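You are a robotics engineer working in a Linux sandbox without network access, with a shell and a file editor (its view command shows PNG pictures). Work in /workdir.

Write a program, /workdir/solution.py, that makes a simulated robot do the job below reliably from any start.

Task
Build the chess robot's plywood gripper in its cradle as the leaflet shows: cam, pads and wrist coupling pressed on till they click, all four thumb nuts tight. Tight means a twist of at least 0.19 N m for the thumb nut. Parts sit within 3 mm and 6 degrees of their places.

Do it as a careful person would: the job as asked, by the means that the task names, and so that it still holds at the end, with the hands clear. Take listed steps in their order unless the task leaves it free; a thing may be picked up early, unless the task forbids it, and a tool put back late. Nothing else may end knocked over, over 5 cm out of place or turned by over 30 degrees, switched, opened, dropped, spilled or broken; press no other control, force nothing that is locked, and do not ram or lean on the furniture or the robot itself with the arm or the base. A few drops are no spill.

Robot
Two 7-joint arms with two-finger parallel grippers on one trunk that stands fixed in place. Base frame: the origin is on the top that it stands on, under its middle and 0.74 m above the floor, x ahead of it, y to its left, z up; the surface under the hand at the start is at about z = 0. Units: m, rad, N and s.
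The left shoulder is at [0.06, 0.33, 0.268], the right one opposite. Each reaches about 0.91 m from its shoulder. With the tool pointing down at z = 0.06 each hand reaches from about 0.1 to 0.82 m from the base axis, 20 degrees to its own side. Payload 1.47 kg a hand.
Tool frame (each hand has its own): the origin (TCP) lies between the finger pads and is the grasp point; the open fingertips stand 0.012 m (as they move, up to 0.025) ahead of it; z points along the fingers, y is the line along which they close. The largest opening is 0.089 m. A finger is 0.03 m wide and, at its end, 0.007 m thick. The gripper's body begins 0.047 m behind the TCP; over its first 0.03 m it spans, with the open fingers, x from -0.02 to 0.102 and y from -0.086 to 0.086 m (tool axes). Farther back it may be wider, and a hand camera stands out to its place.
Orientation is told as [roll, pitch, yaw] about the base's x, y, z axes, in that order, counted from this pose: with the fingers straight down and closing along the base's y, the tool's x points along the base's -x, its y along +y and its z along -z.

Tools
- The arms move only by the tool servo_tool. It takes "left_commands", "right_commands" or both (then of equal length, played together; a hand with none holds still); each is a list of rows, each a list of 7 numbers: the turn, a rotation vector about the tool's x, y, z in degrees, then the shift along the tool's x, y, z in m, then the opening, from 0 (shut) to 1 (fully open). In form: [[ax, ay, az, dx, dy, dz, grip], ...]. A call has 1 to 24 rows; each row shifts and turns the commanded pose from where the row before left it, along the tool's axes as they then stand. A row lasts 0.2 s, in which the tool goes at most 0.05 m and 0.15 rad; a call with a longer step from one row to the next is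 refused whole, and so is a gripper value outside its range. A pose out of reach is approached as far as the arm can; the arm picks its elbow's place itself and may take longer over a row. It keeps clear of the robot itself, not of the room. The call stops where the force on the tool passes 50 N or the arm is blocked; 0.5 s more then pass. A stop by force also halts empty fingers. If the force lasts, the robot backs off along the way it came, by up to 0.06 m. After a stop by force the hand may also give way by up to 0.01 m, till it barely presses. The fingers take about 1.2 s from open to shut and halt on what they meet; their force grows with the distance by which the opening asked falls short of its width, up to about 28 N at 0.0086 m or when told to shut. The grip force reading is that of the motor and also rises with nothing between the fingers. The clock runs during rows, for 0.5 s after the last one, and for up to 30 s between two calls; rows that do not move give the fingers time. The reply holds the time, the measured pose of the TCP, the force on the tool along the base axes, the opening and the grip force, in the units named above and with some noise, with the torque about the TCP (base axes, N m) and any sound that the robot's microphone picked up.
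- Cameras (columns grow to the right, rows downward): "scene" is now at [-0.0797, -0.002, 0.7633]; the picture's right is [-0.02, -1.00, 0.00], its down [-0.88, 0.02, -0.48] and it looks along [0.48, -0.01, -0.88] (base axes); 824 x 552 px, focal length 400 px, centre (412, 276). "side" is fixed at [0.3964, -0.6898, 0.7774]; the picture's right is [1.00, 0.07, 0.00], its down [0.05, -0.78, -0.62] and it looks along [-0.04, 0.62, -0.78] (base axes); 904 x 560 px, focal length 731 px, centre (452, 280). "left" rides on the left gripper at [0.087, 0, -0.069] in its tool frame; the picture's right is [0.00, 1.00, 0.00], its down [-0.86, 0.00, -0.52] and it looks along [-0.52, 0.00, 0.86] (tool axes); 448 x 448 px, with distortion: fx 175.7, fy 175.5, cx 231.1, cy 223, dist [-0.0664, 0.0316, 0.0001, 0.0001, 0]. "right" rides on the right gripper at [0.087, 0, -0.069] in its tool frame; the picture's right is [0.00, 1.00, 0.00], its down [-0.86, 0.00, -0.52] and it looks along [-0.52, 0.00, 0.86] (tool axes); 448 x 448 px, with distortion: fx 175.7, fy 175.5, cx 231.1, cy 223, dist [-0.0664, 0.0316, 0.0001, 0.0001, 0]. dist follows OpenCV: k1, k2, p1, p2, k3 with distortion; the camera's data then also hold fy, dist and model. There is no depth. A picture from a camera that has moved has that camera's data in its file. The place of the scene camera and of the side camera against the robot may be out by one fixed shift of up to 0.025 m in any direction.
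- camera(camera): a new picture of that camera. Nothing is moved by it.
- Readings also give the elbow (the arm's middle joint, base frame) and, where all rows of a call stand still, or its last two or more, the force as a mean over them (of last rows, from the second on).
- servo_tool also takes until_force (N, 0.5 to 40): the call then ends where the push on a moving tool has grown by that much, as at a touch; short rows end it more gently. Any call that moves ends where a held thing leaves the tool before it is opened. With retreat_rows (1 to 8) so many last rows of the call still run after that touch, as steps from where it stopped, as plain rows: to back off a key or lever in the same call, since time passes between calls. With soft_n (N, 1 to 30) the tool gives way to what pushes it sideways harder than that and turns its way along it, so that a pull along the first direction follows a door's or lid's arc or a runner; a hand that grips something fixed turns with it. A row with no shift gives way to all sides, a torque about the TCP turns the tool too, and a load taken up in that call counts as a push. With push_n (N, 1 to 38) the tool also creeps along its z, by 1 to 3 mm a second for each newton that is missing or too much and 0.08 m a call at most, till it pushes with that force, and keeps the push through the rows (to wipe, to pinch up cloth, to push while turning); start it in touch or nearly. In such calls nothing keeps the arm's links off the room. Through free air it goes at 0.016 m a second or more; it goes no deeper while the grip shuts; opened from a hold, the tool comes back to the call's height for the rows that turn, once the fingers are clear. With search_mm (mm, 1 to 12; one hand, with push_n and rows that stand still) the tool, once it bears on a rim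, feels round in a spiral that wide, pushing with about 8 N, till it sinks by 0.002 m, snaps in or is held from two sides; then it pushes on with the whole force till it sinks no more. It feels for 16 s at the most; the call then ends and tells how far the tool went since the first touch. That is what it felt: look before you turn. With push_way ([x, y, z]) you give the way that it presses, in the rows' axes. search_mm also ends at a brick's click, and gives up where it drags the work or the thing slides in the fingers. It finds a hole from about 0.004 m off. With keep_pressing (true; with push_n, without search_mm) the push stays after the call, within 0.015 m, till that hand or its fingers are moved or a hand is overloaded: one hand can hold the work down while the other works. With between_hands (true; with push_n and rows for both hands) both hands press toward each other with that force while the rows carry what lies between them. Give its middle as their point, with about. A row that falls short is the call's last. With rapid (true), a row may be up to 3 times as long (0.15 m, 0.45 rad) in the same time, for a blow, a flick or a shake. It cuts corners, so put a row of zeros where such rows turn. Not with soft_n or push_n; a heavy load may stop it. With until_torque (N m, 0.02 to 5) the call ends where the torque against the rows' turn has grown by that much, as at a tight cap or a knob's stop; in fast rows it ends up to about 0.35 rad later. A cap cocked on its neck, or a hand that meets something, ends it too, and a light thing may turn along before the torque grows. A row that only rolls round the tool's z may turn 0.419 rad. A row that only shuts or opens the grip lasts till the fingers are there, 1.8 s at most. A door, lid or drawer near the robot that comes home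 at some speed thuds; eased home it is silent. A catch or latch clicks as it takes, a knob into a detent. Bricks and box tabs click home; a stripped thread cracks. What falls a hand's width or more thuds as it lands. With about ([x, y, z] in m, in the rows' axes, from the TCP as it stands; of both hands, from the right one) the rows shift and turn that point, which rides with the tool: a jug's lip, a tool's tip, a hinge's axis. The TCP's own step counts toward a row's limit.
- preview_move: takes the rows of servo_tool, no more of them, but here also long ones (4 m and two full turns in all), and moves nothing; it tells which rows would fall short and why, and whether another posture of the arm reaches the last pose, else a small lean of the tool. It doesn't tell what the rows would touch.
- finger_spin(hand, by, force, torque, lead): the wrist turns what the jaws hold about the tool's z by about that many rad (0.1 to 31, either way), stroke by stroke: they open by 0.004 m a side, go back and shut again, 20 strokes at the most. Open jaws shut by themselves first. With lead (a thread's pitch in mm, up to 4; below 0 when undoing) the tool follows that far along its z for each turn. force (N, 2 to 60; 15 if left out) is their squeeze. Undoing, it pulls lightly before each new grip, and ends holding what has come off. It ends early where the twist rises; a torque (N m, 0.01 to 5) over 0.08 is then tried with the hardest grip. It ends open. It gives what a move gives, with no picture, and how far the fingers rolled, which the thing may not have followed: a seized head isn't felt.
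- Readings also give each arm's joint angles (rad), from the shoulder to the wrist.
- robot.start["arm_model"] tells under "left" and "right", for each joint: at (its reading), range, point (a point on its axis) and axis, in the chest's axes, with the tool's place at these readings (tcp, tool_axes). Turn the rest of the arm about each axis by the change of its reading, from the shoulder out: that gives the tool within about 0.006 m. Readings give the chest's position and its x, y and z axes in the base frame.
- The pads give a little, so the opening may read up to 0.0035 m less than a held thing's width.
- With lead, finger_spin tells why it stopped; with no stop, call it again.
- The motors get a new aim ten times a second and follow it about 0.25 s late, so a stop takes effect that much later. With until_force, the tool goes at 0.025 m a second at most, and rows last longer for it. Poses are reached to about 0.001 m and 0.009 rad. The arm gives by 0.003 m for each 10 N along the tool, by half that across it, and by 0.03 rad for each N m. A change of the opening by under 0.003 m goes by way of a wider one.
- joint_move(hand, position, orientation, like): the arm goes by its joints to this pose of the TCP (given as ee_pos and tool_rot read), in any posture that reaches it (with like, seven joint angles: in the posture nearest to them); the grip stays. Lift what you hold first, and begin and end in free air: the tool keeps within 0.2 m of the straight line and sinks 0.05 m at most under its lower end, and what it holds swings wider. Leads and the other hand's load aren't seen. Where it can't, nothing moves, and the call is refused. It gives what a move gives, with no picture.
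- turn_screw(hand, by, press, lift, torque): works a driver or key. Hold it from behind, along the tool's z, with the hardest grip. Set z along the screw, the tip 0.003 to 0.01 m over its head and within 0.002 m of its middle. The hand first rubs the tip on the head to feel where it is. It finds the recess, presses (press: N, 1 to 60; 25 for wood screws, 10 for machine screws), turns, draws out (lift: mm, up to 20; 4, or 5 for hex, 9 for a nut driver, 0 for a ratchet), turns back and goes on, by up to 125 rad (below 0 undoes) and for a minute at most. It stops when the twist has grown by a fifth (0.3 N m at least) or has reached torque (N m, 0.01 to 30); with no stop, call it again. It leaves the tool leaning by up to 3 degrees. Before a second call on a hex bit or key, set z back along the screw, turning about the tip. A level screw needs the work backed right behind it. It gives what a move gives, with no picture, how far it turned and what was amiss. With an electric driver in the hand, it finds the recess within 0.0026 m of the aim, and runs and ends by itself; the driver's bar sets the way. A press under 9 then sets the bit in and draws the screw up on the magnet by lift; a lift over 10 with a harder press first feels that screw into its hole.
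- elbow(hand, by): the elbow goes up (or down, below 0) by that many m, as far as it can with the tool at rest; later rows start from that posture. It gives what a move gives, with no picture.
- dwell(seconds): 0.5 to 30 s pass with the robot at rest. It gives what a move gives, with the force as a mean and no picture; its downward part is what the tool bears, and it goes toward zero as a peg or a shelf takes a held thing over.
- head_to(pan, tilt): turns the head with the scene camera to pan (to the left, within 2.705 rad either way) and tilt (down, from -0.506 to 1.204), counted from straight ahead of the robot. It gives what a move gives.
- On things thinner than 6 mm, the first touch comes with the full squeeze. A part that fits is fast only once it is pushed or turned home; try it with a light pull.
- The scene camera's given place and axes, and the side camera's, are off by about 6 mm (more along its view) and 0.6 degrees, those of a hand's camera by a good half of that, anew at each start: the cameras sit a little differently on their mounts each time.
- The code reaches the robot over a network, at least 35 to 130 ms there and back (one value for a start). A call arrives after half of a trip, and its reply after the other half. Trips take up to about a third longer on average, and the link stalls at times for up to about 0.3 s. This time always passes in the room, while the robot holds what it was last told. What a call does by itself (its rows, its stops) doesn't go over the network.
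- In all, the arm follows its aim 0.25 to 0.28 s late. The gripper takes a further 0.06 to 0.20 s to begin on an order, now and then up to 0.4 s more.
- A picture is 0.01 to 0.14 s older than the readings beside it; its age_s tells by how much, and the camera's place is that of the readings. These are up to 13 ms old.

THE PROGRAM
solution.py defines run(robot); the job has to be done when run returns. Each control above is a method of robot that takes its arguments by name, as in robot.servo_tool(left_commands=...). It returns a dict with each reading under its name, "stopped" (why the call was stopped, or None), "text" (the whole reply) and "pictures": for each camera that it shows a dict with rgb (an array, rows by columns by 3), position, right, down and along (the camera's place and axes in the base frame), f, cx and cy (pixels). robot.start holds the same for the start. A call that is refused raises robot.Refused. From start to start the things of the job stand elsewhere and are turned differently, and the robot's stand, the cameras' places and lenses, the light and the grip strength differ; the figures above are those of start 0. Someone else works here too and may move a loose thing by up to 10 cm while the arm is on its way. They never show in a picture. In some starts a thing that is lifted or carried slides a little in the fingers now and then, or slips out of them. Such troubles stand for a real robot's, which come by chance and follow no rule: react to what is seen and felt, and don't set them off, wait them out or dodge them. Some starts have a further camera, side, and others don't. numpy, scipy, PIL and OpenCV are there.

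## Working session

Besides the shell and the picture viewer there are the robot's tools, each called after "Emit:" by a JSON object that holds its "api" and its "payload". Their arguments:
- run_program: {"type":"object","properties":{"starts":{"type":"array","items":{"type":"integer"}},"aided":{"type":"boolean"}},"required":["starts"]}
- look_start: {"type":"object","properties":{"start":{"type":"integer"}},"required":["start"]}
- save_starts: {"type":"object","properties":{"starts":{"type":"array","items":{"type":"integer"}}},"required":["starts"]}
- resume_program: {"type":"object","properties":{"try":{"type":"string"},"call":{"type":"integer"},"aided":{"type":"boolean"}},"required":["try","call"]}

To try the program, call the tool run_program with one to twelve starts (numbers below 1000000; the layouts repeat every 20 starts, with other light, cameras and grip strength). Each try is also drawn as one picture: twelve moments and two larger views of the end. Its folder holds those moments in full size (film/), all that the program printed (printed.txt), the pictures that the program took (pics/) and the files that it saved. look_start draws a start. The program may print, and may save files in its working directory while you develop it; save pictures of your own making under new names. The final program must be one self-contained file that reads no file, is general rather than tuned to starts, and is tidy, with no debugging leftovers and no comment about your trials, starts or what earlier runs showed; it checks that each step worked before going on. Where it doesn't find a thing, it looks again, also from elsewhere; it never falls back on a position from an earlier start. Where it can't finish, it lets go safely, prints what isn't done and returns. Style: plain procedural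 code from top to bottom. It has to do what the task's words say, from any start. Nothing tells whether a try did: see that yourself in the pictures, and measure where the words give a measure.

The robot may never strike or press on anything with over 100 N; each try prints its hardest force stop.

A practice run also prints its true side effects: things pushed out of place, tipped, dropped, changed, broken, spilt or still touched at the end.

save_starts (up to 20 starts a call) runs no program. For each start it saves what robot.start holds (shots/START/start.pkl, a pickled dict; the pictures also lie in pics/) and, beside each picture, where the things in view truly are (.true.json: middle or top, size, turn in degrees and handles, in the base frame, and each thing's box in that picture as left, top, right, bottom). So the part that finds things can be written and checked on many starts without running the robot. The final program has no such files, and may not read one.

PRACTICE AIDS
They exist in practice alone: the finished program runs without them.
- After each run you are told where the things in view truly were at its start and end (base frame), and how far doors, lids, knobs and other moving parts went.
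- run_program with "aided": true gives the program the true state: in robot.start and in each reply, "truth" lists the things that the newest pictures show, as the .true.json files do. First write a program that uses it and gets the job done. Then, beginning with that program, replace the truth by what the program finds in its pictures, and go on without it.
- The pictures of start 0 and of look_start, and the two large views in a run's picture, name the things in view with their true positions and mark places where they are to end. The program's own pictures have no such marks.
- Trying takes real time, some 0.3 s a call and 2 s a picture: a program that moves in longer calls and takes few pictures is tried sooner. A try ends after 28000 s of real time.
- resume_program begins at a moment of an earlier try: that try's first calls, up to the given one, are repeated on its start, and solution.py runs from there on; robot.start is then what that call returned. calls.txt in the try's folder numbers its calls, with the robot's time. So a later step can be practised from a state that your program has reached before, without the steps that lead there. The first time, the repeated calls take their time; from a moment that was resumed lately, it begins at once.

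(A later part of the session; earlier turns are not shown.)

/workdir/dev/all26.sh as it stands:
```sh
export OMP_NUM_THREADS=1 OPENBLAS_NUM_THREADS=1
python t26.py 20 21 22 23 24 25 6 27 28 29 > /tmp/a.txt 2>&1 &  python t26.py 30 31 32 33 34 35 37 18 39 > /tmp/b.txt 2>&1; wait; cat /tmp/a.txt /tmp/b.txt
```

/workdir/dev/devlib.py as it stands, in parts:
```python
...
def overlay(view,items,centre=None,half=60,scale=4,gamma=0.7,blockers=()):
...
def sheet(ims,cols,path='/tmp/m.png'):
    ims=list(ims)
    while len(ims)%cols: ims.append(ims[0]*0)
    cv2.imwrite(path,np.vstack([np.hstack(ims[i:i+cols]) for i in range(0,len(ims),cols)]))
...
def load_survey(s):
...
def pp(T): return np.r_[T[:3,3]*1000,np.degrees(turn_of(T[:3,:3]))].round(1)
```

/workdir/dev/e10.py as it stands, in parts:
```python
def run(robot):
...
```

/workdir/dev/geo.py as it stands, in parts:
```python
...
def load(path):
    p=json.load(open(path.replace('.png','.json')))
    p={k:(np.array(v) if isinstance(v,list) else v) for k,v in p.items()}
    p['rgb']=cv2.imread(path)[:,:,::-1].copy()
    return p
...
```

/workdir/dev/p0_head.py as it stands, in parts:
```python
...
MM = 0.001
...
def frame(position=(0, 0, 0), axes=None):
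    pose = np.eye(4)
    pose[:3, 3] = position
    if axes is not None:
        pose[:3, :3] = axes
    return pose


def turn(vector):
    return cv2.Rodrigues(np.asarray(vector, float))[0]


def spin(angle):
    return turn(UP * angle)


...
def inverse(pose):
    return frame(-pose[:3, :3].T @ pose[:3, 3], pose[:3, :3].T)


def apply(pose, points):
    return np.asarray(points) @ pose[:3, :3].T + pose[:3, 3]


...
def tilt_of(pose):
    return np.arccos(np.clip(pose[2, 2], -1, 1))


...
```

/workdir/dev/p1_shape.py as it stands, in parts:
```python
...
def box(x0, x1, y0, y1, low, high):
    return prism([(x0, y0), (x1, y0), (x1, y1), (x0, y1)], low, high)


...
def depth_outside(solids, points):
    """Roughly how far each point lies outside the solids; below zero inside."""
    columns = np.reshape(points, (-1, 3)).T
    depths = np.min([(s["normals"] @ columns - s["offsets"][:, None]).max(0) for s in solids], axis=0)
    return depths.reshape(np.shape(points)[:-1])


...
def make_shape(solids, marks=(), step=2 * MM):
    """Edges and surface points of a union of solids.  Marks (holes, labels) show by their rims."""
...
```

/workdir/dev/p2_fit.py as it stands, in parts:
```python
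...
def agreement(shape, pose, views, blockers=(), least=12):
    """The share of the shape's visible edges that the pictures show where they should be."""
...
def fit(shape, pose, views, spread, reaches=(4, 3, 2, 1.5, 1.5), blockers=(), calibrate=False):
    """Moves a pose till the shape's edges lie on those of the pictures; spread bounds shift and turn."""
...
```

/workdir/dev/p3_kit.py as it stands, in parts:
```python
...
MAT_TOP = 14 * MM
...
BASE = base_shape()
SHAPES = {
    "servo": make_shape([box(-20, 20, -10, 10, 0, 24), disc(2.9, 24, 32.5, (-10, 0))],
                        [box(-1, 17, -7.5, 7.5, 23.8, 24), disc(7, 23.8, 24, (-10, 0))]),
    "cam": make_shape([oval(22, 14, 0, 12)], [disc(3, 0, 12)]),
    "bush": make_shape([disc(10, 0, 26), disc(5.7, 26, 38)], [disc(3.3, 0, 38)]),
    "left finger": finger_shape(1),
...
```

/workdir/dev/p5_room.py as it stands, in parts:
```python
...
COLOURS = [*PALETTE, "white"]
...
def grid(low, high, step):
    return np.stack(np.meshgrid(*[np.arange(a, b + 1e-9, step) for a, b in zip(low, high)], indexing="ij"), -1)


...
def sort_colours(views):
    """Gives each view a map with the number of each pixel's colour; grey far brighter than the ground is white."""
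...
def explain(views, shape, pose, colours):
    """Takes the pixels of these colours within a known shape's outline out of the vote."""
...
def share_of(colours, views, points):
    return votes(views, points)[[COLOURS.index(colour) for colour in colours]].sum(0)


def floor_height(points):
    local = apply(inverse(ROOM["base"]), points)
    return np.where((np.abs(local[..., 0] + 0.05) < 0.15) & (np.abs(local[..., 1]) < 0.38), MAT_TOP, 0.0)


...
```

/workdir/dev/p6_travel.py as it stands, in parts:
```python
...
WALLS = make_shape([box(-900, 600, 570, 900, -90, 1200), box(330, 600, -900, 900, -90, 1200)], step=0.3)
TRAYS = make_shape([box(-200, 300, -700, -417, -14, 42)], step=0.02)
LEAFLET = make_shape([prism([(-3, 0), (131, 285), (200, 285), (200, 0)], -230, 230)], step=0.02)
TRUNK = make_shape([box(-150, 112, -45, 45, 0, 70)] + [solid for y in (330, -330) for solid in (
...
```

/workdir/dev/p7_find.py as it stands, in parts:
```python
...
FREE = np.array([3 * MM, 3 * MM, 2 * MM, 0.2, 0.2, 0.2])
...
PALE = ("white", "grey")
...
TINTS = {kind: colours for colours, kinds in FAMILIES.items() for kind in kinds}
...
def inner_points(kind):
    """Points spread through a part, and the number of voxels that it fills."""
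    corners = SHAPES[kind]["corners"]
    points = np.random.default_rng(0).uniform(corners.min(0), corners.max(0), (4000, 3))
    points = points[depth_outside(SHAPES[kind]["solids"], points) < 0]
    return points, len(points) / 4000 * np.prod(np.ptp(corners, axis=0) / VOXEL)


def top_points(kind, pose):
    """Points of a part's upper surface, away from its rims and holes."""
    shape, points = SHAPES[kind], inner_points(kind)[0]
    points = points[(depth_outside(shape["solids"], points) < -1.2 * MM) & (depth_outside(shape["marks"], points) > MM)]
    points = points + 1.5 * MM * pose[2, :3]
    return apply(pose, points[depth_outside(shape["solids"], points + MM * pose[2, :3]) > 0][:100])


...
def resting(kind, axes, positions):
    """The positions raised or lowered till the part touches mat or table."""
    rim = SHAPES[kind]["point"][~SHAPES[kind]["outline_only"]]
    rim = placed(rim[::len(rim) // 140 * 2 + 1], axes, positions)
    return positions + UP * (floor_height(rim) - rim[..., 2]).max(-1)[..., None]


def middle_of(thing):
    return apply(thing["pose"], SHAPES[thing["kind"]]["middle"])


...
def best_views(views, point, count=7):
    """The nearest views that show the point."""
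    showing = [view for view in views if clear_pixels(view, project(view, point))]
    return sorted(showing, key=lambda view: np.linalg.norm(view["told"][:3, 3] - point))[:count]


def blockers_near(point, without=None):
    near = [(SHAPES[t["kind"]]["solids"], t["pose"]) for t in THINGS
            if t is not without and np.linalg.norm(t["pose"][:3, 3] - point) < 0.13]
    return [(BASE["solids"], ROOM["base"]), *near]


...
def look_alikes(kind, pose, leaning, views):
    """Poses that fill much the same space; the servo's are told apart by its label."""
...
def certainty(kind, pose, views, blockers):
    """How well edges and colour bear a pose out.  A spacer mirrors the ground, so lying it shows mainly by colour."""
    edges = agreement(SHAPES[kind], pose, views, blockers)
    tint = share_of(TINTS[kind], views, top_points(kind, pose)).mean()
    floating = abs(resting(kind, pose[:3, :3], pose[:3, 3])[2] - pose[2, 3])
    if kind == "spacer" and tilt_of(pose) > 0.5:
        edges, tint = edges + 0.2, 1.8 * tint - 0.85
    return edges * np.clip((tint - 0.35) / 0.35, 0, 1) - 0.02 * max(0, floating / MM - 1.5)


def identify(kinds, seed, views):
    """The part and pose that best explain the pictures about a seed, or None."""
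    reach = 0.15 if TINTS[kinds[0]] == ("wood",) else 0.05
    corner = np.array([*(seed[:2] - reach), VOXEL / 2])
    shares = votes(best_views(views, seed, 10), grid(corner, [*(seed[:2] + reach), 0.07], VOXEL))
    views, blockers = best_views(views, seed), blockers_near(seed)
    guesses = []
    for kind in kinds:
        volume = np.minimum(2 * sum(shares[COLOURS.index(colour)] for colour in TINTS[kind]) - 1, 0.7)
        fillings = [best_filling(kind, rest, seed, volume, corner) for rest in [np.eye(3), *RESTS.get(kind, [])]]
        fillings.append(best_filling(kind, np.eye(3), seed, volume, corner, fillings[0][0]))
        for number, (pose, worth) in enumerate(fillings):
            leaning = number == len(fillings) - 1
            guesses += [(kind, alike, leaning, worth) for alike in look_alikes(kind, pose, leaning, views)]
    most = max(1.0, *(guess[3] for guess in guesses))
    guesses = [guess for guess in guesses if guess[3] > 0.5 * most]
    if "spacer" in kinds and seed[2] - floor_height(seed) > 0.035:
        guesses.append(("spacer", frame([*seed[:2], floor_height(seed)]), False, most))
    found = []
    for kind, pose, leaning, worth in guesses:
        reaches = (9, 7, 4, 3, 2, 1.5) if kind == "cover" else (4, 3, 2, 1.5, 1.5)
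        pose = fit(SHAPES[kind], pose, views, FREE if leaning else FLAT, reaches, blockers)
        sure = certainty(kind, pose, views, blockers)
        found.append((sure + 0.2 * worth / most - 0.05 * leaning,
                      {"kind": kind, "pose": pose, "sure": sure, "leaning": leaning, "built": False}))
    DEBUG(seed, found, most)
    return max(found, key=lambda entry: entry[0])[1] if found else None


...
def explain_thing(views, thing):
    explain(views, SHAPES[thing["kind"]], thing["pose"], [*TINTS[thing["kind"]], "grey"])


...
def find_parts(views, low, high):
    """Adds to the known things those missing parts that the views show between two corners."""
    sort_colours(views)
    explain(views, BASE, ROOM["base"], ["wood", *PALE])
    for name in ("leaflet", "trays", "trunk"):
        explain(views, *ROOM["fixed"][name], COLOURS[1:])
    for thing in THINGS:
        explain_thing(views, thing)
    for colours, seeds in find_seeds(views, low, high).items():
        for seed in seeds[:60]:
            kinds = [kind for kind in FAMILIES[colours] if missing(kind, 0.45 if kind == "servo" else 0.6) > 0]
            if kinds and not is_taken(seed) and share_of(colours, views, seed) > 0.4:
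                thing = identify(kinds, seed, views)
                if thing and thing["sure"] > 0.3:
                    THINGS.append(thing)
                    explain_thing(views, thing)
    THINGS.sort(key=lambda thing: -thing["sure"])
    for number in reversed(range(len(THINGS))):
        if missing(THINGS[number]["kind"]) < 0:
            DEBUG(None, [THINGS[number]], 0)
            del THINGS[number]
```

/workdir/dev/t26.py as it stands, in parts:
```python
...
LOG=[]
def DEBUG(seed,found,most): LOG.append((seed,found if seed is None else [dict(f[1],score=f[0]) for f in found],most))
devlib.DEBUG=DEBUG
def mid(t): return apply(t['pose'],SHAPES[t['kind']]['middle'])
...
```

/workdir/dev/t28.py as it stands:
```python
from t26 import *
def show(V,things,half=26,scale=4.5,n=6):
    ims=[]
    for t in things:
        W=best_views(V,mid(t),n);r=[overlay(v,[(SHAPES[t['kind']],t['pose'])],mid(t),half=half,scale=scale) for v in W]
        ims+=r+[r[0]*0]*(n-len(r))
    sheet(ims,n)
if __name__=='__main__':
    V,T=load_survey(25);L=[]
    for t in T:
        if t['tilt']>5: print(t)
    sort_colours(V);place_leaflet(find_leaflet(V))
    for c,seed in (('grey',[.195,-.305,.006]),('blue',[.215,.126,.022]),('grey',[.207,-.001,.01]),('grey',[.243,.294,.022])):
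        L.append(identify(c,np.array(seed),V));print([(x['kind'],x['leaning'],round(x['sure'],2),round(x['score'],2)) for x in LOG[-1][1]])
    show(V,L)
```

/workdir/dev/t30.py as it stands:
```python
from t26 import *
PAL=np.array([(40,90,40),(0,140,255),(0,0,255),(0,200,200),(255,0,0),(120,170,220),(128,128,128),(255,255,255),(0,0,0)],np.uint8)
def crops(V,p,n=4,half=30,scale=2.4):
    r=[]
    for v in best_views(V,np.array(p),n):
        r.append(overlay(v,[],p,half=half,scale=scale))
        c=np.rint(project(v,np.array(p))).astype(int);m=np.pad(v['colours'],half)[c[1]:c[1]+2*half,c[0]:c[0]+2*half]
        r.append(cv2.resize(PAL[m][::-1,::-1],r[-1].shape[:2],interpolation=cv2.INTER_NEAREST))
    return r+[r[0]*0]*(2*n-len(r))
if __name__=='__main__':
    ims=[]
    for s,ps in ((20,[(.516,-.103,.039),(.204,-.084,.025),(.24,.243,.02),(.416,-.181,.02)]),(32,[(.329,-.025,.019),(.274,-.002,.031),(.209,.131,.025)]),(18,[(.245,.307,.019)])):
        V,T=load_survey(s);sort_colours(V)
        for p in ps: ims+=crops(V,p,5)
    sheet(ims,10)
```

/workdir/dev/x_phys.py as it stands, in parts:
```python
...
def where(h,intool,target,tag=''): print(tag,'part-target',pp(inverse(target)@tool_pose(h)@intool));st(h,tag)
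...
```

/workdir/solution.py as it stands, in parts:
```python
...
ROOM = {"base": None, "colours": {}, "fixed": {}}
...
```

View /tmp/m.png

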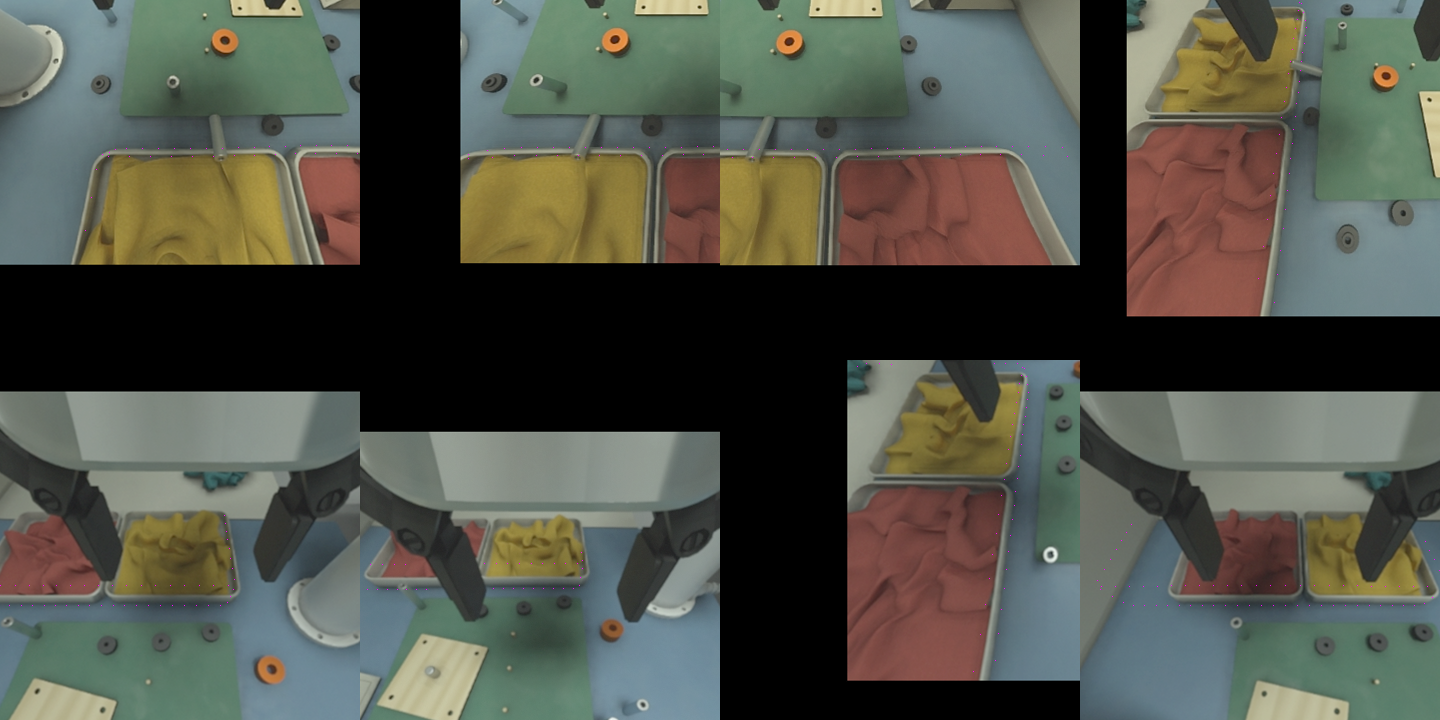

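```bash
cd /workdir/dev; cat > t33.py <<'E'
from t30 import *
for s in (22,35,6,34):
    V,T=load_survey(s);sort_colours(V)
    P=grid((-.15,-.45,-.014),(.2,-.395,.04),.002)[::5]
    S=share_of(PALE,V,apply(ROOM['base'],P)).mean(0);i,j=np.unravel_index(S.argmax(),S.shape)
    print(s,'rim',P[0,i,j]*1000,S.max().round(2),'y range',P[0,S.max(1)>.85*S.max(),0,1][[0,-1]]*1000,'z range',P[0,0,S.max(0)>.85*S.max(),2][[0,-1]]*1000)
    P=grid((-.25,-.43,0),(.35,-.43,0),.01)[:,0,0]+[0,.004,.01];print(np.round(P[share_of(COLOURS[1:],V,apply(ROOM['base'],P))>.6][[0,-1],0],3))
E
OMP_NUM_THREADS=1 python t33.py
```

```text
22 rim [-150. -420.    2.] 0.96 y range [-424. -414.] z range [-14.  14.]
[-0.21  0.21]
35 rim [-150. -422.   -4.] 0.97 y range [-424. -416.] z range [-14.  16.]
[-0.21  0.21]
6 rim [-150. -420.    0.] 0.97 y range [-422. -414.] z range [-14.  16.]
[-0.21  0.21]
34 rim [-150. -420.    6.] 0.97 y range [-424. -416.] z range [-14.  14.]
[-0.21  0.21]
```

```bash
cd /workdir/dev; python - <<'E'
s=open('p6_travel.py').read()
s=s.replace('TRAYS = make_shape([box(-200, 300, -700, -417, -14, 42)], step=0.02)','TRAYS = make_shape([box(-215, 215, -700, -416, -14, 15), box(-210, 210, -700, -460, 15, 35)], step=0.01)')
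open('p6_travel.py','w').write(s)
s=open('p5_room.py').read()
s=s.replace('''    local = apply(inverse(ROOM["base"]), points)
    return np.where((np.abs(local[..., 0] + 0.05) < 0.15) & (np.abs(local[..., 1]) < 0.38), MAT_TOP, 0.0)
''','''    """The height of mat, trays or table under the points."""
    x, y, _ = np.moveaxis(apply(inverse(ROOM["base"]), points), -1, 0)
    return MAT_TOP * ((np.abs(x + 0.05) < 0.15) & (np.abs(y) < 0.38)) + 28 * MM * ((np.abs(x) < 0.21) & (y < -0.417))
''')
open('p5_room.py','w').write(s)
s=open('p7_find.py').read()
s=s.replace('for colour in TINTS[kind]) - 1, 0.7)','for colour in TINTS[kind]) - shares.sum(0), 0.7)')
s=s.replace('''    tint = share_of(TINTS[kind], views, top_points(kind, pose)).mean()
''','''    top = top_points(kind, pose)
    tint = share_of(TINTS[kind], views, top).mean() / max(0.4, share_of(COLOURS, views, top).mean())
''')
open('p7_find.py','w').write(s)
E
export OMP_NUM_THREADS=1; (python t26.py 22 25 6 28 > /tmp/a.txt 2>&1 &  python t26.py 29 18 37 20 > /tmp/b.txt 2>&1; wait; cat /tmp/a.txt /tmp/b.txt)
```

```text
22 46s seeds 31 {'spacer': np.int64(1)} [] | nut[ 560 -365]t180s0.72 nut[ 416 -415]t36s0.65 | dropped | MISSED spacer [0.343, -0.427, 0.024] tilt 56
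25 54s seeds 30 {} ['collt67:0.37', 'servt60:0.35'] | spac[ 205 -159]t87s0.64 nut[ 195 -268]t180s0.63 | dropped spac0.50 spac0.55 | off servo [0.202, 0.13, 0.024] e 1.8 tilt 60/25 dy 0 sure 0.35; off collar [0.209, 0.0, 0.009] e 2.0 tilt 67/90 dy 0 sure 0.37; MISSED spacer [0.196, -0.305, 0.006] tilt 90
6 34s seeds 30 {'collar': np.int64(1)} [] | | dropped | MISSED collar [0.237, 0.257, 0.019] tilt 0
28 38s seeds 30 {'collar': np.int64(1)} [] | | dropped spac0.59 | MISSED collar [0.235, 0.327, 0.019] tilt 0
29 37s seeds 20 {} [] | coup[ 211 -181]t35s0.75 | dropped | off spacer [0.27, -0.403, 0.02] e 3.4 tilt 90/90 dy 0 sure 0.66
18 35s seeds 23 {} ['coupt35:0.55'] | nut[ 185 -162]t180s0.64 coup[ 532 -249]t35s0.55 | dropped | 
37 33s seeds 20 {} ['coupt52:0.33'] | coup[ 211 -128]t52s0.33 | dropped | 
20 37s seeds 23 {} ['spact90:0.47'] | | dropped | 
```

```bash
cd /workdir/dev; cat > t34.py <<'E'
from t30 import *
import sys
ims=[]
for s,p in eval(sys.argv[1]):
    V,T=load_survey(s);sort_colours(V)
    L,T=pickle.load(open(f'found/log{s}.pk','rb'))
    th=[]
    for seed,found,most in L:
        if found and (p is None and seed is None or p is not None and seed is not None and np.linalg.norm(seed[:2]-p)<.02):
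            print(s,seed,[(f['kind'][:4],round(np.degrees(tilt_of(f['pose']))),round(f['sure'],2),round(f.get('score',0),2)) for f in found]);th.append(max(found,key=lambda f:f.get('score',0)))
    for t in th[:2]:
        r=[overlay(v,[(SHAPES[t['kind']],t['pose'])],mid(t),half=30,scale=3.4) for v in best_views(V,mid(t),7)];ims+=r+[r[0]*0]*(7-len(r))
sheet(ims,7)
E
OMP_NUM_THREADS=1 python t34.py '[(25,(.205,-.159)),(25,(.21,.127)),(28,None),(22,(.343,-.42)),(37,(.21,-.13))]' | sed 's/np.float64//g'
```

```text
25 [ 0.2    -0.1692  0.006 ] [('spac', 90, (0.07), (0.26)), ('spac', 77, (0.23), (0.38)), ('serv', 15, (-0.15), (-0.08))]
25 [ 0.196  -0.1492  0.014 ] [('spac', 90, (0.12), (0.32)), ('spac', 87, (0.64), (0.79))]
25 [0.216  0.1268 0.022 ] [('serv', 0, (0.26), (0.44)), ('serv', 90, (0.3), (0.46)), ('serv', 90, (0.29), (0.46)), ('serv', 90, (0.21), (0.4)), ('serv', 90, (0.29), (0.46)), ('serv', 47, (0.3), (0.45))]
28 None [('spac', 90, (0.59), 0)]
22 [ 0.3436 -0.4149  0.018 ] [('spac', 0, (0.0), (0.17)), ('spac', 90, (0.12), (0.23)), ('spac', 27, (0.08), (0.23))]
37 [ 0.2114 -0.131   0.014 ] [('coup', 0, (0.05), (0.22)), ('coup', 90, (0.12), (0.3)), ('coup', 52, (0.33), (0.48))]
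```

View /tmp/m.png

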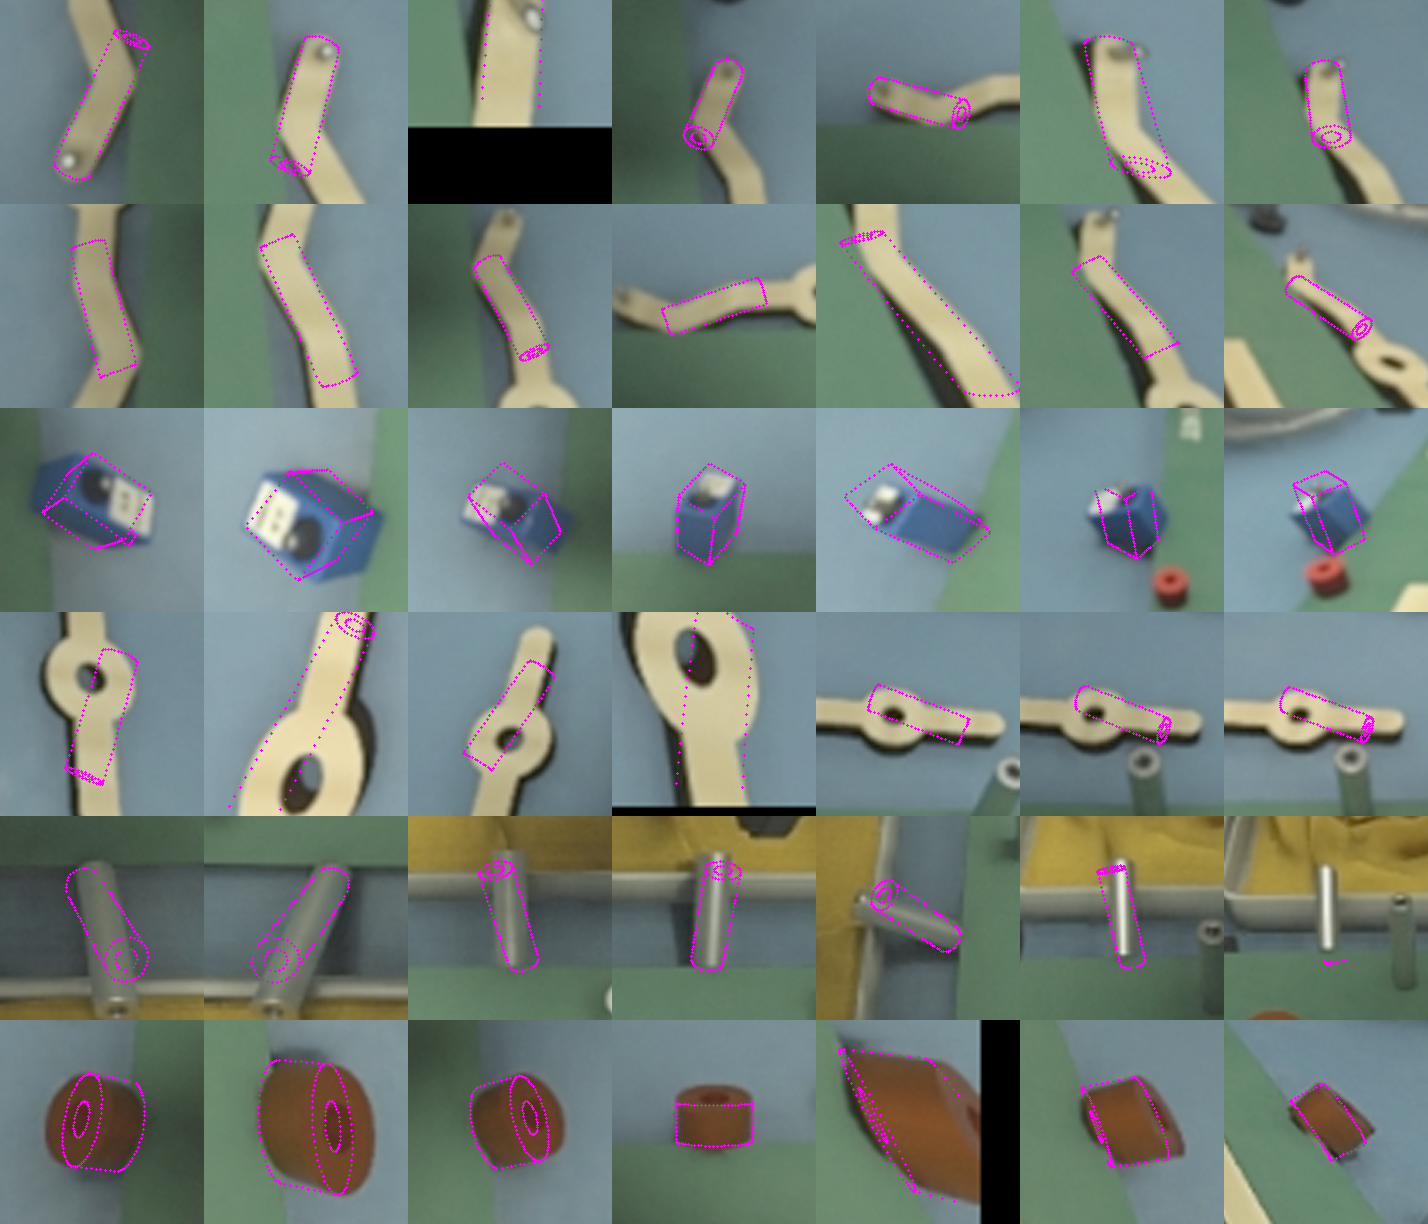

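```bash
cd /workdir/dev; python - <<'E'
s=open('p7_find.py').read()
s=s.replace('''    return edges * np.clip((tint - 0.35) / 0.35, 0, 1) - 0.02 * max(0, floating / MM - 1.5)
''','''    inside = apply(pose, inner_points(kind)[0][:60])
    overlap = max(np.mean(depth_outside(solids, apply(inverse(other), inside)) < 0) for solids, other in blockers)
    return edges * np.clip((tint - 0.35) / 0.35, 0, 1) - 0.02 * max(0, floating / MM - 1.5) - overlap


def polished(thing, views, blockers, tries=24):
    """The thing in the best pose that fits from nearby leaning ones lead to."""
    random, kind = np.random.default_rng(0), thing["kind"]
    middle = SHAPES[kind]["middle"]
    for _ in range(tries):
        axes = thing["pose"][:3, :3] @ turn(random.normal(0, [0.35, 0.1, 0.05] if "finger" in kind else 0.3))
        position = resting(kind, axes, middle_of(thing) - axes @ middle + random.normal(0, 1.5 * MM, 3))
        pose = random.choice(look_alikes(kind, frame(position, axes), True, views))
        pose = fit(SHAPES[kind], pose, views, FREE, (5, 4, 3, 2, 1.5, 1.5), blockers)
        sure = certainty(kind, pose, views, blockers)
        if sure > thing["sure"] + (0.01 if thing["leaning"] else 0.06):
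            thing = {**thing, "pose": pose, "sure": sure, "leaning": True}
    return thing
''')
s=s.replace('''    guesses = [guess for guess in guesses if guess[3] > 0.5 * most]
''','''    guesses = [guess for guess in guesses if guess[3] > min(0.5 * most, 0.3 * inner_points(guess[0])[1])]
''')
s=s.replace('''        found.append((sure + 0.2 * worth / most - 0.05 * leaning,
                      {"kind": kind, "pose": pose, "sure": sure, "leaning": leaning, "built": False}))
    DEBUG(seed, found, most)
    return max(found, key=lambda entry: entry[0])[1] if found else None
''','''        found.append((sure + 0.2 * worth / most - 0.05 * leaning, worth / inner_points(kind)[1],
                      {"kind": kind, "pose": pose, "sure": sure, "leaning": leaning, "built": False}))
    DEBUG(seed, found, most)
    _, filled, thing = max(found, key=lambda entry: entry[0], default=(0, 0, None))
    return polished(thing, views, blockers) if filled > 0.25 and 0.1 < thing["sure"] < 0.56 else thing
''')
s=s.replace('[*TINTS[thing["kind"]], "grey"])','[*TINTS[thing["kind"]], *PALE])')
s=s.replace('''    for name in ("leaflet", "trays", "trunk"):
''','''    explain(views, TRAY_RIM, ROOM["base"], PALE)
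    explain(views, TRAYS, ROOM["base"], ["orange", "red", "brass", "blue", "wood"])
    for name in ("leaflet", "trunk"):
''')
open('p7_find.py','w').write(s)
s=open('p6_travel.py').read()
s=s.replace('LEAFLET = ','TRAY_RIM = make_shape([box(-212, 212, -423, -418, -14, 14)], step=0.01)\nLEAFLET = ')
open('p6_travel.py','w').write(s)
s=open('t26.py').read()
s=s.replace("dict(f[1],score","dict(f[2],score")
open('t26.py','w').write(s)
E
time bash all26.sh | cut -c1-600
```

```text
Traceback (most recent call last):
  File "/workdir/dev/t26.py", line 28, in <module>
    for s in [int(a) for a in sys.argv[1:]] or STARTS: one(s)
                                                       ~~~^^^
  File "/workdir/dev/t26.py", line 10, in one
    find_parts(V,B+[-.31,-.45],B+[.23,.48]);dt=time.time()-t0
    ~~~~~~~~~~^^^^^^^^^^^^^^^^^^^^^^^^^^^^^
  File "/workdir/dev/p7_find.py", line 205, in find_parts
    thing = identify(kinds, seed, views)
  File "/workdir/dev/p7_find.py", line 161, in identify
    return polished(thing, views, blockers) if filled > 0.25 and 0.1 < thing["sure"] < 0.56 else thing
           ~~~~~~~~^^^^^^^^^^^^^^^^^^^^^^^^
  File "/workdir/dev/p7_find.py", line 124, in polished
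    axes = thing["pose"][:3, :3] @ turn(random.normal(0, [0.35, 0.1, 0.05] if "finger" in kind else 0.3))
                                   ~~~~^^^^^^^^^^^^^^^^^^^^^^^^^^^^^^^^^^^^^^^^^^^^^^^^^^^^^^^^^^^^^^^^^^
  File "/workdir/dev/p0_head.py", line 37, in turn
    return cv2.Rodrigues(np.asarray(vector, float))[0]
           ~~~~~~~~~~~~~^^^^^^^^^^^^^^^^^^^^^^^^^^^
cv2.error: OpenCV(4.12.0) /io/opencv/modules/calib3d/src/calibration_base.cpp:131: error: (-2:Unspecified error) in function 'void cv::Rodrigues(cv::InputArray, cv::OutputArray, cv::OutputArray)'
> Input matrix must be 1x3 or 3x1 for a rotation vector, or 3x3 for a rotation matrix:
>     '((srcSz == Size(3, 1) || srcSz == Size(1, 3)) && srccn == 1) || (srcSz == Size(1, 1) && srccn == 3) || (srcSz == Size(3, 3) && srccn == 1)'
> where
>     'srcSz' is [1 x 1]

30 36s seeds 22 {} [] | nut[ 211 -123]t37s0.71 | dropped spac0.56 | off bush [0.191, 0.145, 0.009] e 2.6 tilt 90/90 dy 0 sure 0.64
Traceback (most recent call last):
  File "/workdir/dev/t26.py", line 28, in <module>
    for s in [int(a) for a in sys.argv[1:]] or STARTS: one(s)
                                                       ~~~^^^
  File "/workdir/dev/t26.py", line 10, in one
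    find_parts(V,B+[-.31,-.45],B+[.23,.48]);dt=time.time()-t0
    ~~~~~~~~~~^^^^^^^^^^^^^^^^^^^^^^^^^^^^^
  File "/workdir/dev/p7_find.py", line 205, in find_parts
    thing = identify(kinds, seed, views)
  File "/workdir/dev/p7_find.py", line 161, in identify
    return polished(thing, views, blockers) if filled > 0.25 and 0.1 < thing["sure"] < 0.56 else thing
           ~~~~~~~~^^^^^^^^^^^^^^^^^^^^^^^^
  File "/workdir/dev/p7_find.py", line 124, in polished
    axes = thing["pose"][:3, :3] @ turn(random.normal(0, [0.35, 0.1, 0.05] if "finger" in kind else 0.3))
                                   ~~~~^^^^^^^^^^^^^^^^^^^^^^^^^^^^^^^^^^^^^^^^^^^^^^^^^^^^^^^^^^^^^^^^^^
  File "/workdir/dev/p0_head.py", line 37, in turn
    return cv2.Rodrigues(np.asarray(vector, float))[0]
           ~~~~~~~~~~~~~^^^^^^^^^^^^^^^^^^^^^^^^^^^
cv2.error: OpenCV(4.12.0) /io/opencv/modules/calib3d/src/calibration_base.cpp:131: error: (-2:Unspecified error) in function 'void cv::Rodrigues(cv::InputArray, cv::OutputArray, cv::OutputArray)'
> Input matrix must be 1x3 or 3x1 for a rotation vector, or 3x3 for a rotation matrix:
>     '((srcSz == Size(3, 1) || srcSz == Size(1, 3)) && srccn == 1) || (srcSz == Size(1, 1) && srccn == 3) || (srcSz == Size(3, 3) && srccn == 1)'
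> where
>     'srcSz' is [1 x 1]

real	0m47.853s
user	1m20.637s
sys	0m0.901s
```

```bash
cd /workdir/dev; sed -i 's|if "finger" in kind else 0.3))|if "finger" in kind else 0.3, 3))|' p7_find.py; time bash all26.sh | cut -c1-600
```

```text
20 49s seeds 27 {} [] | spac[ 428 -482]t90s0.59 | dropped spac0.49 spac0.50 | MISSED spacer [0.196, -0.26, 0.006] tilt 90
21 28s seeds 23 {} [] | | dropped spac0.57 | 
22 36s seeds 21 {} [] | nut[ 560 -365]t180s0.72 nut[ 416 -415]t36s0.65 spac[ 423 -488]t72s0.63 | dropped | MISSED spacer [0.268, 0.085, 0.039] tilt 0
23 44s seeds 28 {} [] | | dropped spac0.54 spac0.54 spac0.59 | 
24 44s seeds 27 {} [] | coup[ 533 -312]t34s0.61 | dropped spac0.50 spac0.56 | 
25 84s seeds 31 {} ['servt78:0.38'] | spac[ 644 -477]t83s0.65 nut[ 195 -268]t180s0.63 spac[ 428 -485]t90s0.57 | dropped spac0.50 spac0.51 spac0.56 | off servo [0.202, 0.13, 0.024] e 4.6 tilt 78/25 dy 0 sure 0.38; MISSED spacer [0.516, 0.038, 0.039] tilt 0; MISSED spacer [0.196, -0.305, 0.006] tilt 90
6 40s seeds 22 {} [] | | dropped spac0.56 | 
27 35s seeds 20 {} [] | spac[ 427 -482]t90s0.60 | dropped | MISSED spacer [0.187, -0.126, 0.025] tilt 0
28 47s seeds 30 {} [] | | dropped spac0.52 spac0.52 | 
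29 35s seeds 22 {} [] | coup[ 211 -181]t35s0.75 | dropped spac0.56 | off spacer [0.27, -0.403, 0.02] e 3.4 tilt 90/90 dy 0 sure 0.66
30 32s seeds 22 {} [] | nut[ 211 -123]t37s0.71 | dropped spac0.56 | off bush [0.191, 0.145, 0.009] e 2.6 tilt 90/90 dy 0 sure 0.64
31 32s seeds 22 {} ['servt0:0.53'] | | dropped spac0.59 | 
32 34s seeds 20 {} [] | spac[ 428 -479]t93s0.63 | dropped | MISSED spacer [0.31, -0.358, 0.039] tilt 0
33 33s seeds 20 {} [] | spac[ 427 -480]t90s0.62 | dropped | MISSED spacer [0.206, -0.333, 0.025] tilt 0
34 39s seeds 24 {} [] | | dropped spac0.59 | 
35 53s seeds 30 {} [] | | dropped spac0.45 spac0.56 spac0.58 | 
37 43s seeds 22 {} [] | coup[ 208 -128]t30s0.63 | dropped spac0.56 | 
18 45s seeds 24 {} ['coupt35:0.55'] | nut[ 185 -162]t180s0.64 spac[ 645 -382]t90s0.61 coup[ 532 -249]t35s0.55 | dropped spac0.47 spac0.57 | MISSED spacer [0.518, -0.012, 0.039] tilt 0
39 39s seeds 22 {} [] | coup[ 542 -320]t89s0.71 | dropped spac0.55 | 
real	7m25.705s
user	12m53.521s
sys	0m3.875s
```

```bash
cd /workdir/dev; sed -i 's/B+\[-.31,-.45\]/B+[-.31,-.424]/' t26.py; cat > t35.py <<'E'
from t28 import *
V,T=load_survey(25);sort_colours(V);t=[t for t in T if 'motor' in t['name']][0];print(t)
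W=best_views(V,np.array(t['centre']));bl=blockers_near(np.array(t['centre']));R=[]
for a in np.arange(0,360,20):
  for f in (0,np.pi):
    ax=turn(np.radians(25)*np.array([np.cos(np.radians(a)),np.sin(np.radians(a)),0]))@spin(np.radians(t['yaw']+90)+f)
    P=frame(t['centre']-ax@SHAPES['servo']['middle'],ax);P=fit(SHAPES['servo'],P,W,FREE,blockers=bl);R.append((agreement(SHAPES['servo'],P,W,bl),certainty('servo',P,W,bl),P))
R.sort(key=lambda r:-r[0])
for r in R[:3]: print(round(r[0],2),round(r[1],2),pp(r[2]),np.degrees(tilt_of(r[2])))
V2,T2=load_survey(20);th=[x for x in pickle.load(open('found/20.pk','rb'))[0] if x['kind']=='servo']
show(V2,th);a=cv2.imread('/tmp/m.png')
V,T=load_survey(25);show(V,[{'kind':'servo','pose':R[0][2]}]);cv2.imwrite('/tmp/m.png',np.vstack([a,cv2.imread('/tmp/m.png')]))
E
OMP_NUM_THREADS=1 python t35.py
```

```text
{'name': 'servo motor', 'centre': [0.202, 0.13, 0.024], 'size': [0.02, 0.04, 0.034], 'yaw': 71.0, 'tilt': 25, 'foot_top_z': [-0.001, 0.049]}
0.59 0.59 [208.9 130.5   7.6 -31.7  -7.3 157.1] 23.026417679627546
0.59 0.59 [208.9 130.4   7.6 -31.8  -6.8 157. ] 23.0742164026164
0.59 0.59 [208.8 130.6   7.6 -31.5  -7.6 157.2] 22.952157375858977
```

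View /tmp/m.png

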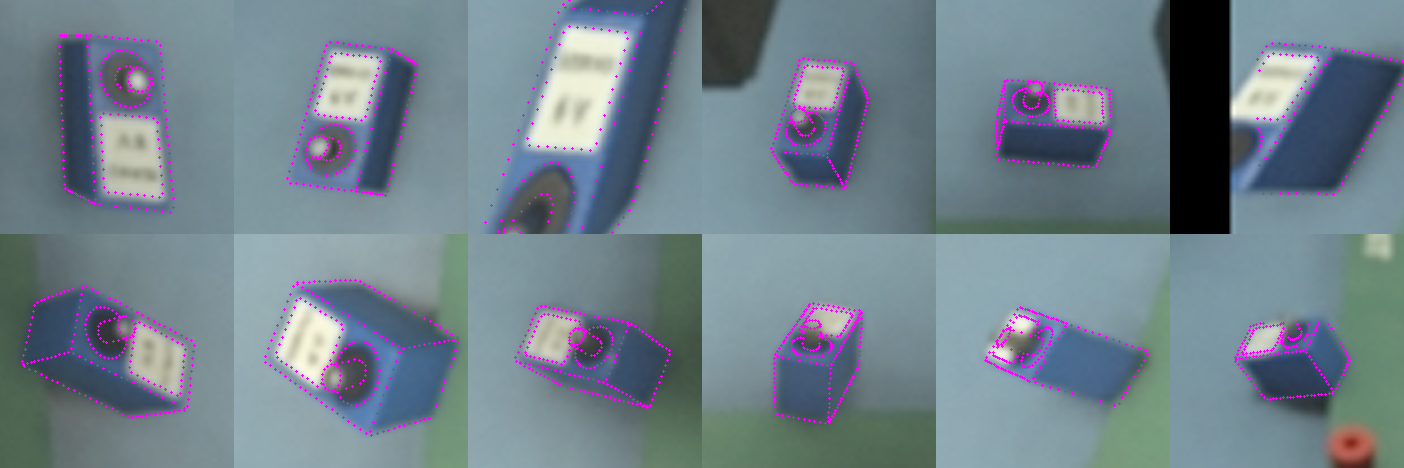

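```bash
cd /workdir/dev; python - <<'E'
s=open('p7_find.py').read()
a=s.index('def polished');b=s.index('def identify')
s=s[:a]+'''def polished(thing, rivals, views, blockers):
    """The thing in the best pose that fits lead to from leaning poses near its own and its rivals'."""
    random, kind = np.random.default_rng(0), thing["kind"]
    middle = SHAPES[kind]["middle"]
    for number in range(50):
        start = thing if number % 2 else rivals[number // 2 % len(rivals)]
        axes = start["pose"][:3, :3] @ turn(random.normal(0, [0.35, 0.1, 0.05] if "finger" in kind else 0.3, 3))
        position = resting(kind, axes, middle_of(start) - axes @ middle + random.normal(0, 1.5 * MM, 3))
        pose = random.choice(look_alikes(kind, frame(position, axes), True, views))
        pose = fit(SHAPES[kind], pose, views, FREE, (5, 4, 3, 2, 1.5, 1.5), blockers)
        sure = certainty(kind, pose, views, blockers)
        if sure > thing["sure"] + (0.01 if thing["leaning"] else 0.06):
            thing = {**thing, "pose": pose, "sure": sure, "leaning": True}
        if number > 14 and thing["sure"] > 0.48:
            break
    return thing


'''+s[b:]
s=s.replace('''    return polished(thing, views, blockers) if filled > 0.25 and 0.1 < thing["sure"] < 0.56 else thing
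''','''    if filled > 0.25 and 0.1 < thing["sure"] < 0.56:
        return polished(thing, [rival for *_, rival in found if rival["kind"] == thing["kind"]], views, blockers)
    return thing
''')
open('p7_find.py','w').write(s)
E
(bash all26.sh > /tmp/all.txt 2>&1 &) ; cat ../runs/026*/printed.txt | head -20; python - <<'E'
import pickle
s=pickle.load(open('/workdir/shots/0/start.pkl','rb'))
print([k for k in s]); print(s['arm_model']['right']['range'])
E
```

```text
['stopped', 'text', 'clock', 'left_ee_pos', 'left_tool_rot', 'left_contact_force', 'left_moment', 'left_opening', 'left_grip_force', 'left_joint angles', 'left_elbow', 'right_ee_pos', 'right_tool_rot', 'right_contact_force', 'right_moment', 'right_opening', 'right_grip_force', 'right_joint angles', 'right_elbow', 'chest position', 'chest axes', 'head pan, tilt', 'pictures', 'arm_model']
[[-3.05433, 3.05433], [-2.02458, 2.05949], [-3.05433, 3.05433], [-0.05236, 3.15905], [-3.05433, 3.05433], [-1.65806, 3.10669], [-3.05433, 3.05433]]
```

```bash
cd /workdir/dev; cat e8.py; cat ../runs/021*/printed.txt | cut -c1-170 | head -40; cat > t36.py <<'E'
from t30 import *
for s in (22,35,34,21):
    V,T=load_survey(s);sort_colours(V);th,R=pickle.load(open(f'found/{s}.pk','rb'))
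    for t in th: explain_thing(V,t)
    explain(V,BASE,ROOM['base'],COLOURS[1:])
    P=grid((-.2,-.38,0.001),(.1,.38,.017),.002);S=np.stack([share_of(COLOURS[1:],V,apply(ROOM['base'],P[:,:,k])) for k in range(P.shape[2])],-1)
    G=ndimage.gaussian_filter(S,.6);pk=np.argwhere((G>.45)&(G==ndimage.maximum_filter(G,9)))
    print(s,[(tuple((P[tuple(p)]*1000).round().astype(int).tolist()),round(float(G[tuple(p)]),2),int((S[p[0],p[1]]>.5).sum()*2)) for p in pk if P[tuple(p)][0]>-.17])
E
OMP_NUM_THREADS=1 python t36.py
```

```text
def jq(h,q):
    T=forward(h,np.array(q))[0]
    try: note(ARM['robot'].joint_move(hand=h,position=T[:3,3].tolist(),orientation=Rotation.from_matrix(T[:3,:3]@FINGERS_DOWN).as_euler('xyz').tolist(),like=q));ARM['aim'][h]=T
    except ARM['robot'].Refused as e: print(e)
    print(h,q,T[:3,3].round(2),(reading(h,'joint angles')-q).round(2),extra())
def run(robot):
    begin(robot)
    for h in HANDS:
        for q in ([0.2,-0.3,0,1.7,0,1.4,0],[0,-0.5,0,1.5,0,1.5,0],[0,-0.7,0,1.6,0,1.7,0],[0,-0.9,0,1.7,0,1.8,0],[0,-0.9,0,1.4,0,1.5,0],[0,-0.6,0,1.2,0,1.8,0],[0,-0.6,0,1.5,0,2.2,0]):
            jq(h,q)
down 485.9 2.754 -0.02 5.1 [(0.085, 133.0)] []
turn 0.13 493.9 -2.363 0.09 6.5 [(0.085, 118.0)] []
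turn 0.11 496.1 -2.108 0.12 6.3 [(0.085, 103.0)] []
turn 0.13 498.3 -1.854 0.11 5.7 [(0.085, 88.0)] []
turn 0.17 500.5 -1.602 0.1 5.2 [(0.085, 73.0)] []
turn 0.15 502.7 -1.353 0.13 6.6 [(0.085, 59.0)] []
turn 0.07 504.9 -1.096 0.05 6.4 [(0.085, 43.0)] []
turn 0.10 507.1 -0.843 0.08 6.7 [(0.085, 29.0)] []
turn 0.12 509.3 -0.592 0.14 6.6 [(0.085, 14.0)] []
turn 0.11 511.5 -0.337 0.05 6.1 [(0.085, -1.0)] []
turn 0.17 513.8 -0.079 0.13 6.9 [(0.085, -16.0)] []
turn 0.21 516.0 0.178 0.1 6.6 [(0.085, -31.0)] []
turn 0.08 518.2 0.431 0.09 4.3 [(0.085, -46.0)] []
turn 0.16 520.5 0.686 0.11 6.7 [(0.085, -61.0)] []
turn 0.16 522.7 0.941 0.13 6.7 [(0.085, -76.0)] []
turn 0.09 524.9 1.199 0.09 4.1 [(0.085, -91.0)] []
turn 0.10 527.1 1.454 0.08 4.7 [(0.084, -106.0)] []
turn 0.12 529.3 1.707 0.09 5.7 [(0.084, -121.0)] []
turn 0.13 531.5 1.967 0.08 3.4 [(0.084, -136.0)] []
turn 0.11 533.7 2.222 -0.02 5.2 [(0.084, -151.0)] []
turn 0.10 535.9 2.477 0.07 6.7 [(0.084, -165.0)] []
turn 0.08 538.1 2.731 0.13 6.1 [(0.084, -179.0)] []
turn 0.14 540.3 2.988 0.12 6.4 [(0.084, 173.0)] []
turn 0.20 549.0 -2.257 0.2 6.2 [(0.084, 156.0)] []
turn 0.19 551.4 -1.913 0.12 3.7 [(0.084, 138.0)] []
turn 0.24 553.8 -1.585 0.2 3.4 [(0.084, 122.0)] []
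turn 0.25 556.2 -1.237 0.23 2.7 [(0.084, 113.0)] []
turn 0.33 558.7 -0.902 0.31 3.4 [(0.084, 107.0)] []
turn 0.25 561.1 -0.555 0.29 4.9 [(0.084, 94.0)] []
turn 0.27 563.5 -0.223 0.23 4.4 [(0.084, 94.0)] []
turn 0.30 565.9 0.115 0.3 4.9 [(0.084, 87.0)] []
turn 0.33 568.3 0.452 0.31 4.3 [(0.084, 86.0)] []
turn 0.23 570.7 0.805 0.23 6.1 [(0.084, 81.0)] []
turn 0.36 573.1 1.14 0.36 5.2 [(0.084, 78.0)] []
turn 0.26 575.6 1.48 0.2 5.1 [(0.084, 74.0)] []
turn 0.37 578.0 1.815 0.32 3.5 [(0.084, 71.0)] []
turn 0.17 580.5 2.168 0.17 4.4 [(0.084, 70.0)] []
22 [((-86, -292, 7), 0.96, 16), ((-86, -236, 9), 0.92, 14), ((-86, -178, 9), 0.9, 14), ((-86, -120, 9), 0.93, 14), ((-66, -268, 3), 1.0, 10), ((-64, -298, 1), 0.88, 4), ((-60, -284, 15), 0.98, 8), ((-50, -294, 1), 0.93, 6), ((-28, -218, 7), 0.71, 8), ((-28, -130, 7), 0.71, 4), ((-12, 116, 17), 0.64, 2), ((-10, 132, 7), 0.79, 4), ((62, -220, 5), 0.66, 4), ((62, -132, 7), 0.66, 8), ((72, 316, 17), 0.78, 8), ((88, 312, 17), 0.85, 12)]
35 [((-86, -294, 9), 0.96, 14), ((-86, -236, 9), 0.95, 14), ((-84, -178, 9), 0.93, 16), ((-84, -120, 9), 0.94, 16), ((76, 94, 5), 0.71, 8), ((90, 92, 17), 0.87, 8), ((100, -156, 17), 0.51, 2), ((100, -138, 17), 0.47, 2)]
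34 [((-168, -366, 15), 0.88, 10), ((-160, -380, 17), 0.91, 4), ((-156, 120, 7), 0.93, 10), ((-150, -368, 15), 0.98, 10), ((-146, 108, 5), 0.69, 6), ((-136, -360, 1), 1.0, 6), ((-100, 240, 17), 0.5, 2), ((-100, 254, 15), 0.5, 4), ((-86, -294, 7), 0.96, 14), ((-86, -236, 9), 0.92, 16), ((-84, -178, 9), 0.96, 16), ((-84, -120, 9), 0.93, 16), ((-84, 254, 17), 0.45, 2), ((-36, 364, 13), 0.49, 4), ((-26, -224, 1), 0.78, 4), ((-26, -210, 17), 0.58, 2), ((-26, -130, 5), 0.71, 8), ((34, 172, 17), 0.73, 8), ((42, 172, 3), 0.71, 8), ((64, -220, 5), 0.69, 6), ((64, -130, 5), 0.63, 4), ((100, -152, 17), 0.55, 2), ((100, -130, 17), 0.52, 4), ((100, -96, 17), 0.51, 2), ((100, -86, 17), 0.55, 2), ((100, -62, 17), 0.53, 2), ((100, -42, 17), 0.53, 2), ((100, -30, 17), 0.56, 2), ((100, -14, 17), 0.52, 2), ((100, 2, 17), 0.47, 2), ((100, 12, 17), 0.47, 2), ((100, 24, 17), 0.51, 2), ((100, 122, 17), 0.59, 2), ((100, 150, 17), 0.56, 4), ((100, 172, 17), 0.5, 2), ((100, 174, 17), 0.5, 2)]
21 [((-162, 72, 9), 0.53, 4), ((-140, 80, 9), 0.46, 4), ((-126, -362, 15), 0.79, 18), ((-122, -372, 17), 0.84, 6), ((-120, -380, 1), 0.92, 12), ((-110, -380, 17), 0.92, 14), ((-106, -362, 17), 0.99, 6), ((-94, -356, 1), 1.0, 6), ((-86, -294, 9), 0.91, 14), ((-84, -236, 9), 0.87, 14), ((-84, -178, 9), 0.89, 16), ((-84, -120, 9), 0.88, 16), ((-68, 292, 17), 0.62, 4), ((-62, 274, 17), 0.46, 2), ((-54, 292, 17), 0.58, 4), ((-24, -350, 7), 0.51, 2), ((-10, 200, 17), 0.55, 4), ((-2, -264, 5), 0.88, 6), ((10, 332, 7), 0.65, 10), ((12, 342, 9), 0.62, 10), ((22, 346, 9), 0.61, 8), ((30, 334, 9), 0.64, 8), ((78, 14, 17), 1.0, 18), ((84, 190, 17), 0.66, 6), ((88, -286, 1), 0.6, 4), ((100, 190, 17), 0.89, 10), ((100, 192, 7), 0.88, 18)]
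```

```bash
cd /workdir/dev; cat /tmp/all.txt | cut -c1-400; grep -h -i "heard" ../runs/01[3-6]*/printed.txt | head -3 | cut -c1-400
```

```text
pushed t 66.1 p [439.7 -24.6  75.4] F [ 0.2 -0.1  1.5] M [ 0.01  0.04 -0.02] op 0.0281 gf 27.4 ['the left tool went since the first touch: [0.0009, -0.0001, -0.0072]', 'heard: snap', 'stopped in row 3 (left hand): it sank and bears again, or is held from two sides; the commanded pose is now the measured one']
searched t 274.1 F [-0.4  0.2  1.6] M [0.04 0.04 0.04] op 0.0167 gf 28.1 ['the left tool went since the first touch: [0.0001, -0.0005, -0.0007]', 'heard: snap', 'stopped in row 3 (left hand): it sank and bears again, or is held from two sides']
searched t 305.2 F [-1.2 -0.6  1.1] M [0.   0.01 0.  ] op 0.0176 gf 28.2 ['the right tool went since the first touch: [-0.0003, 0.0001, -0.0089]', 'heard: snap', 'stopped in row 3 (right hand): it sank and bears again, or is held from two sides']
```

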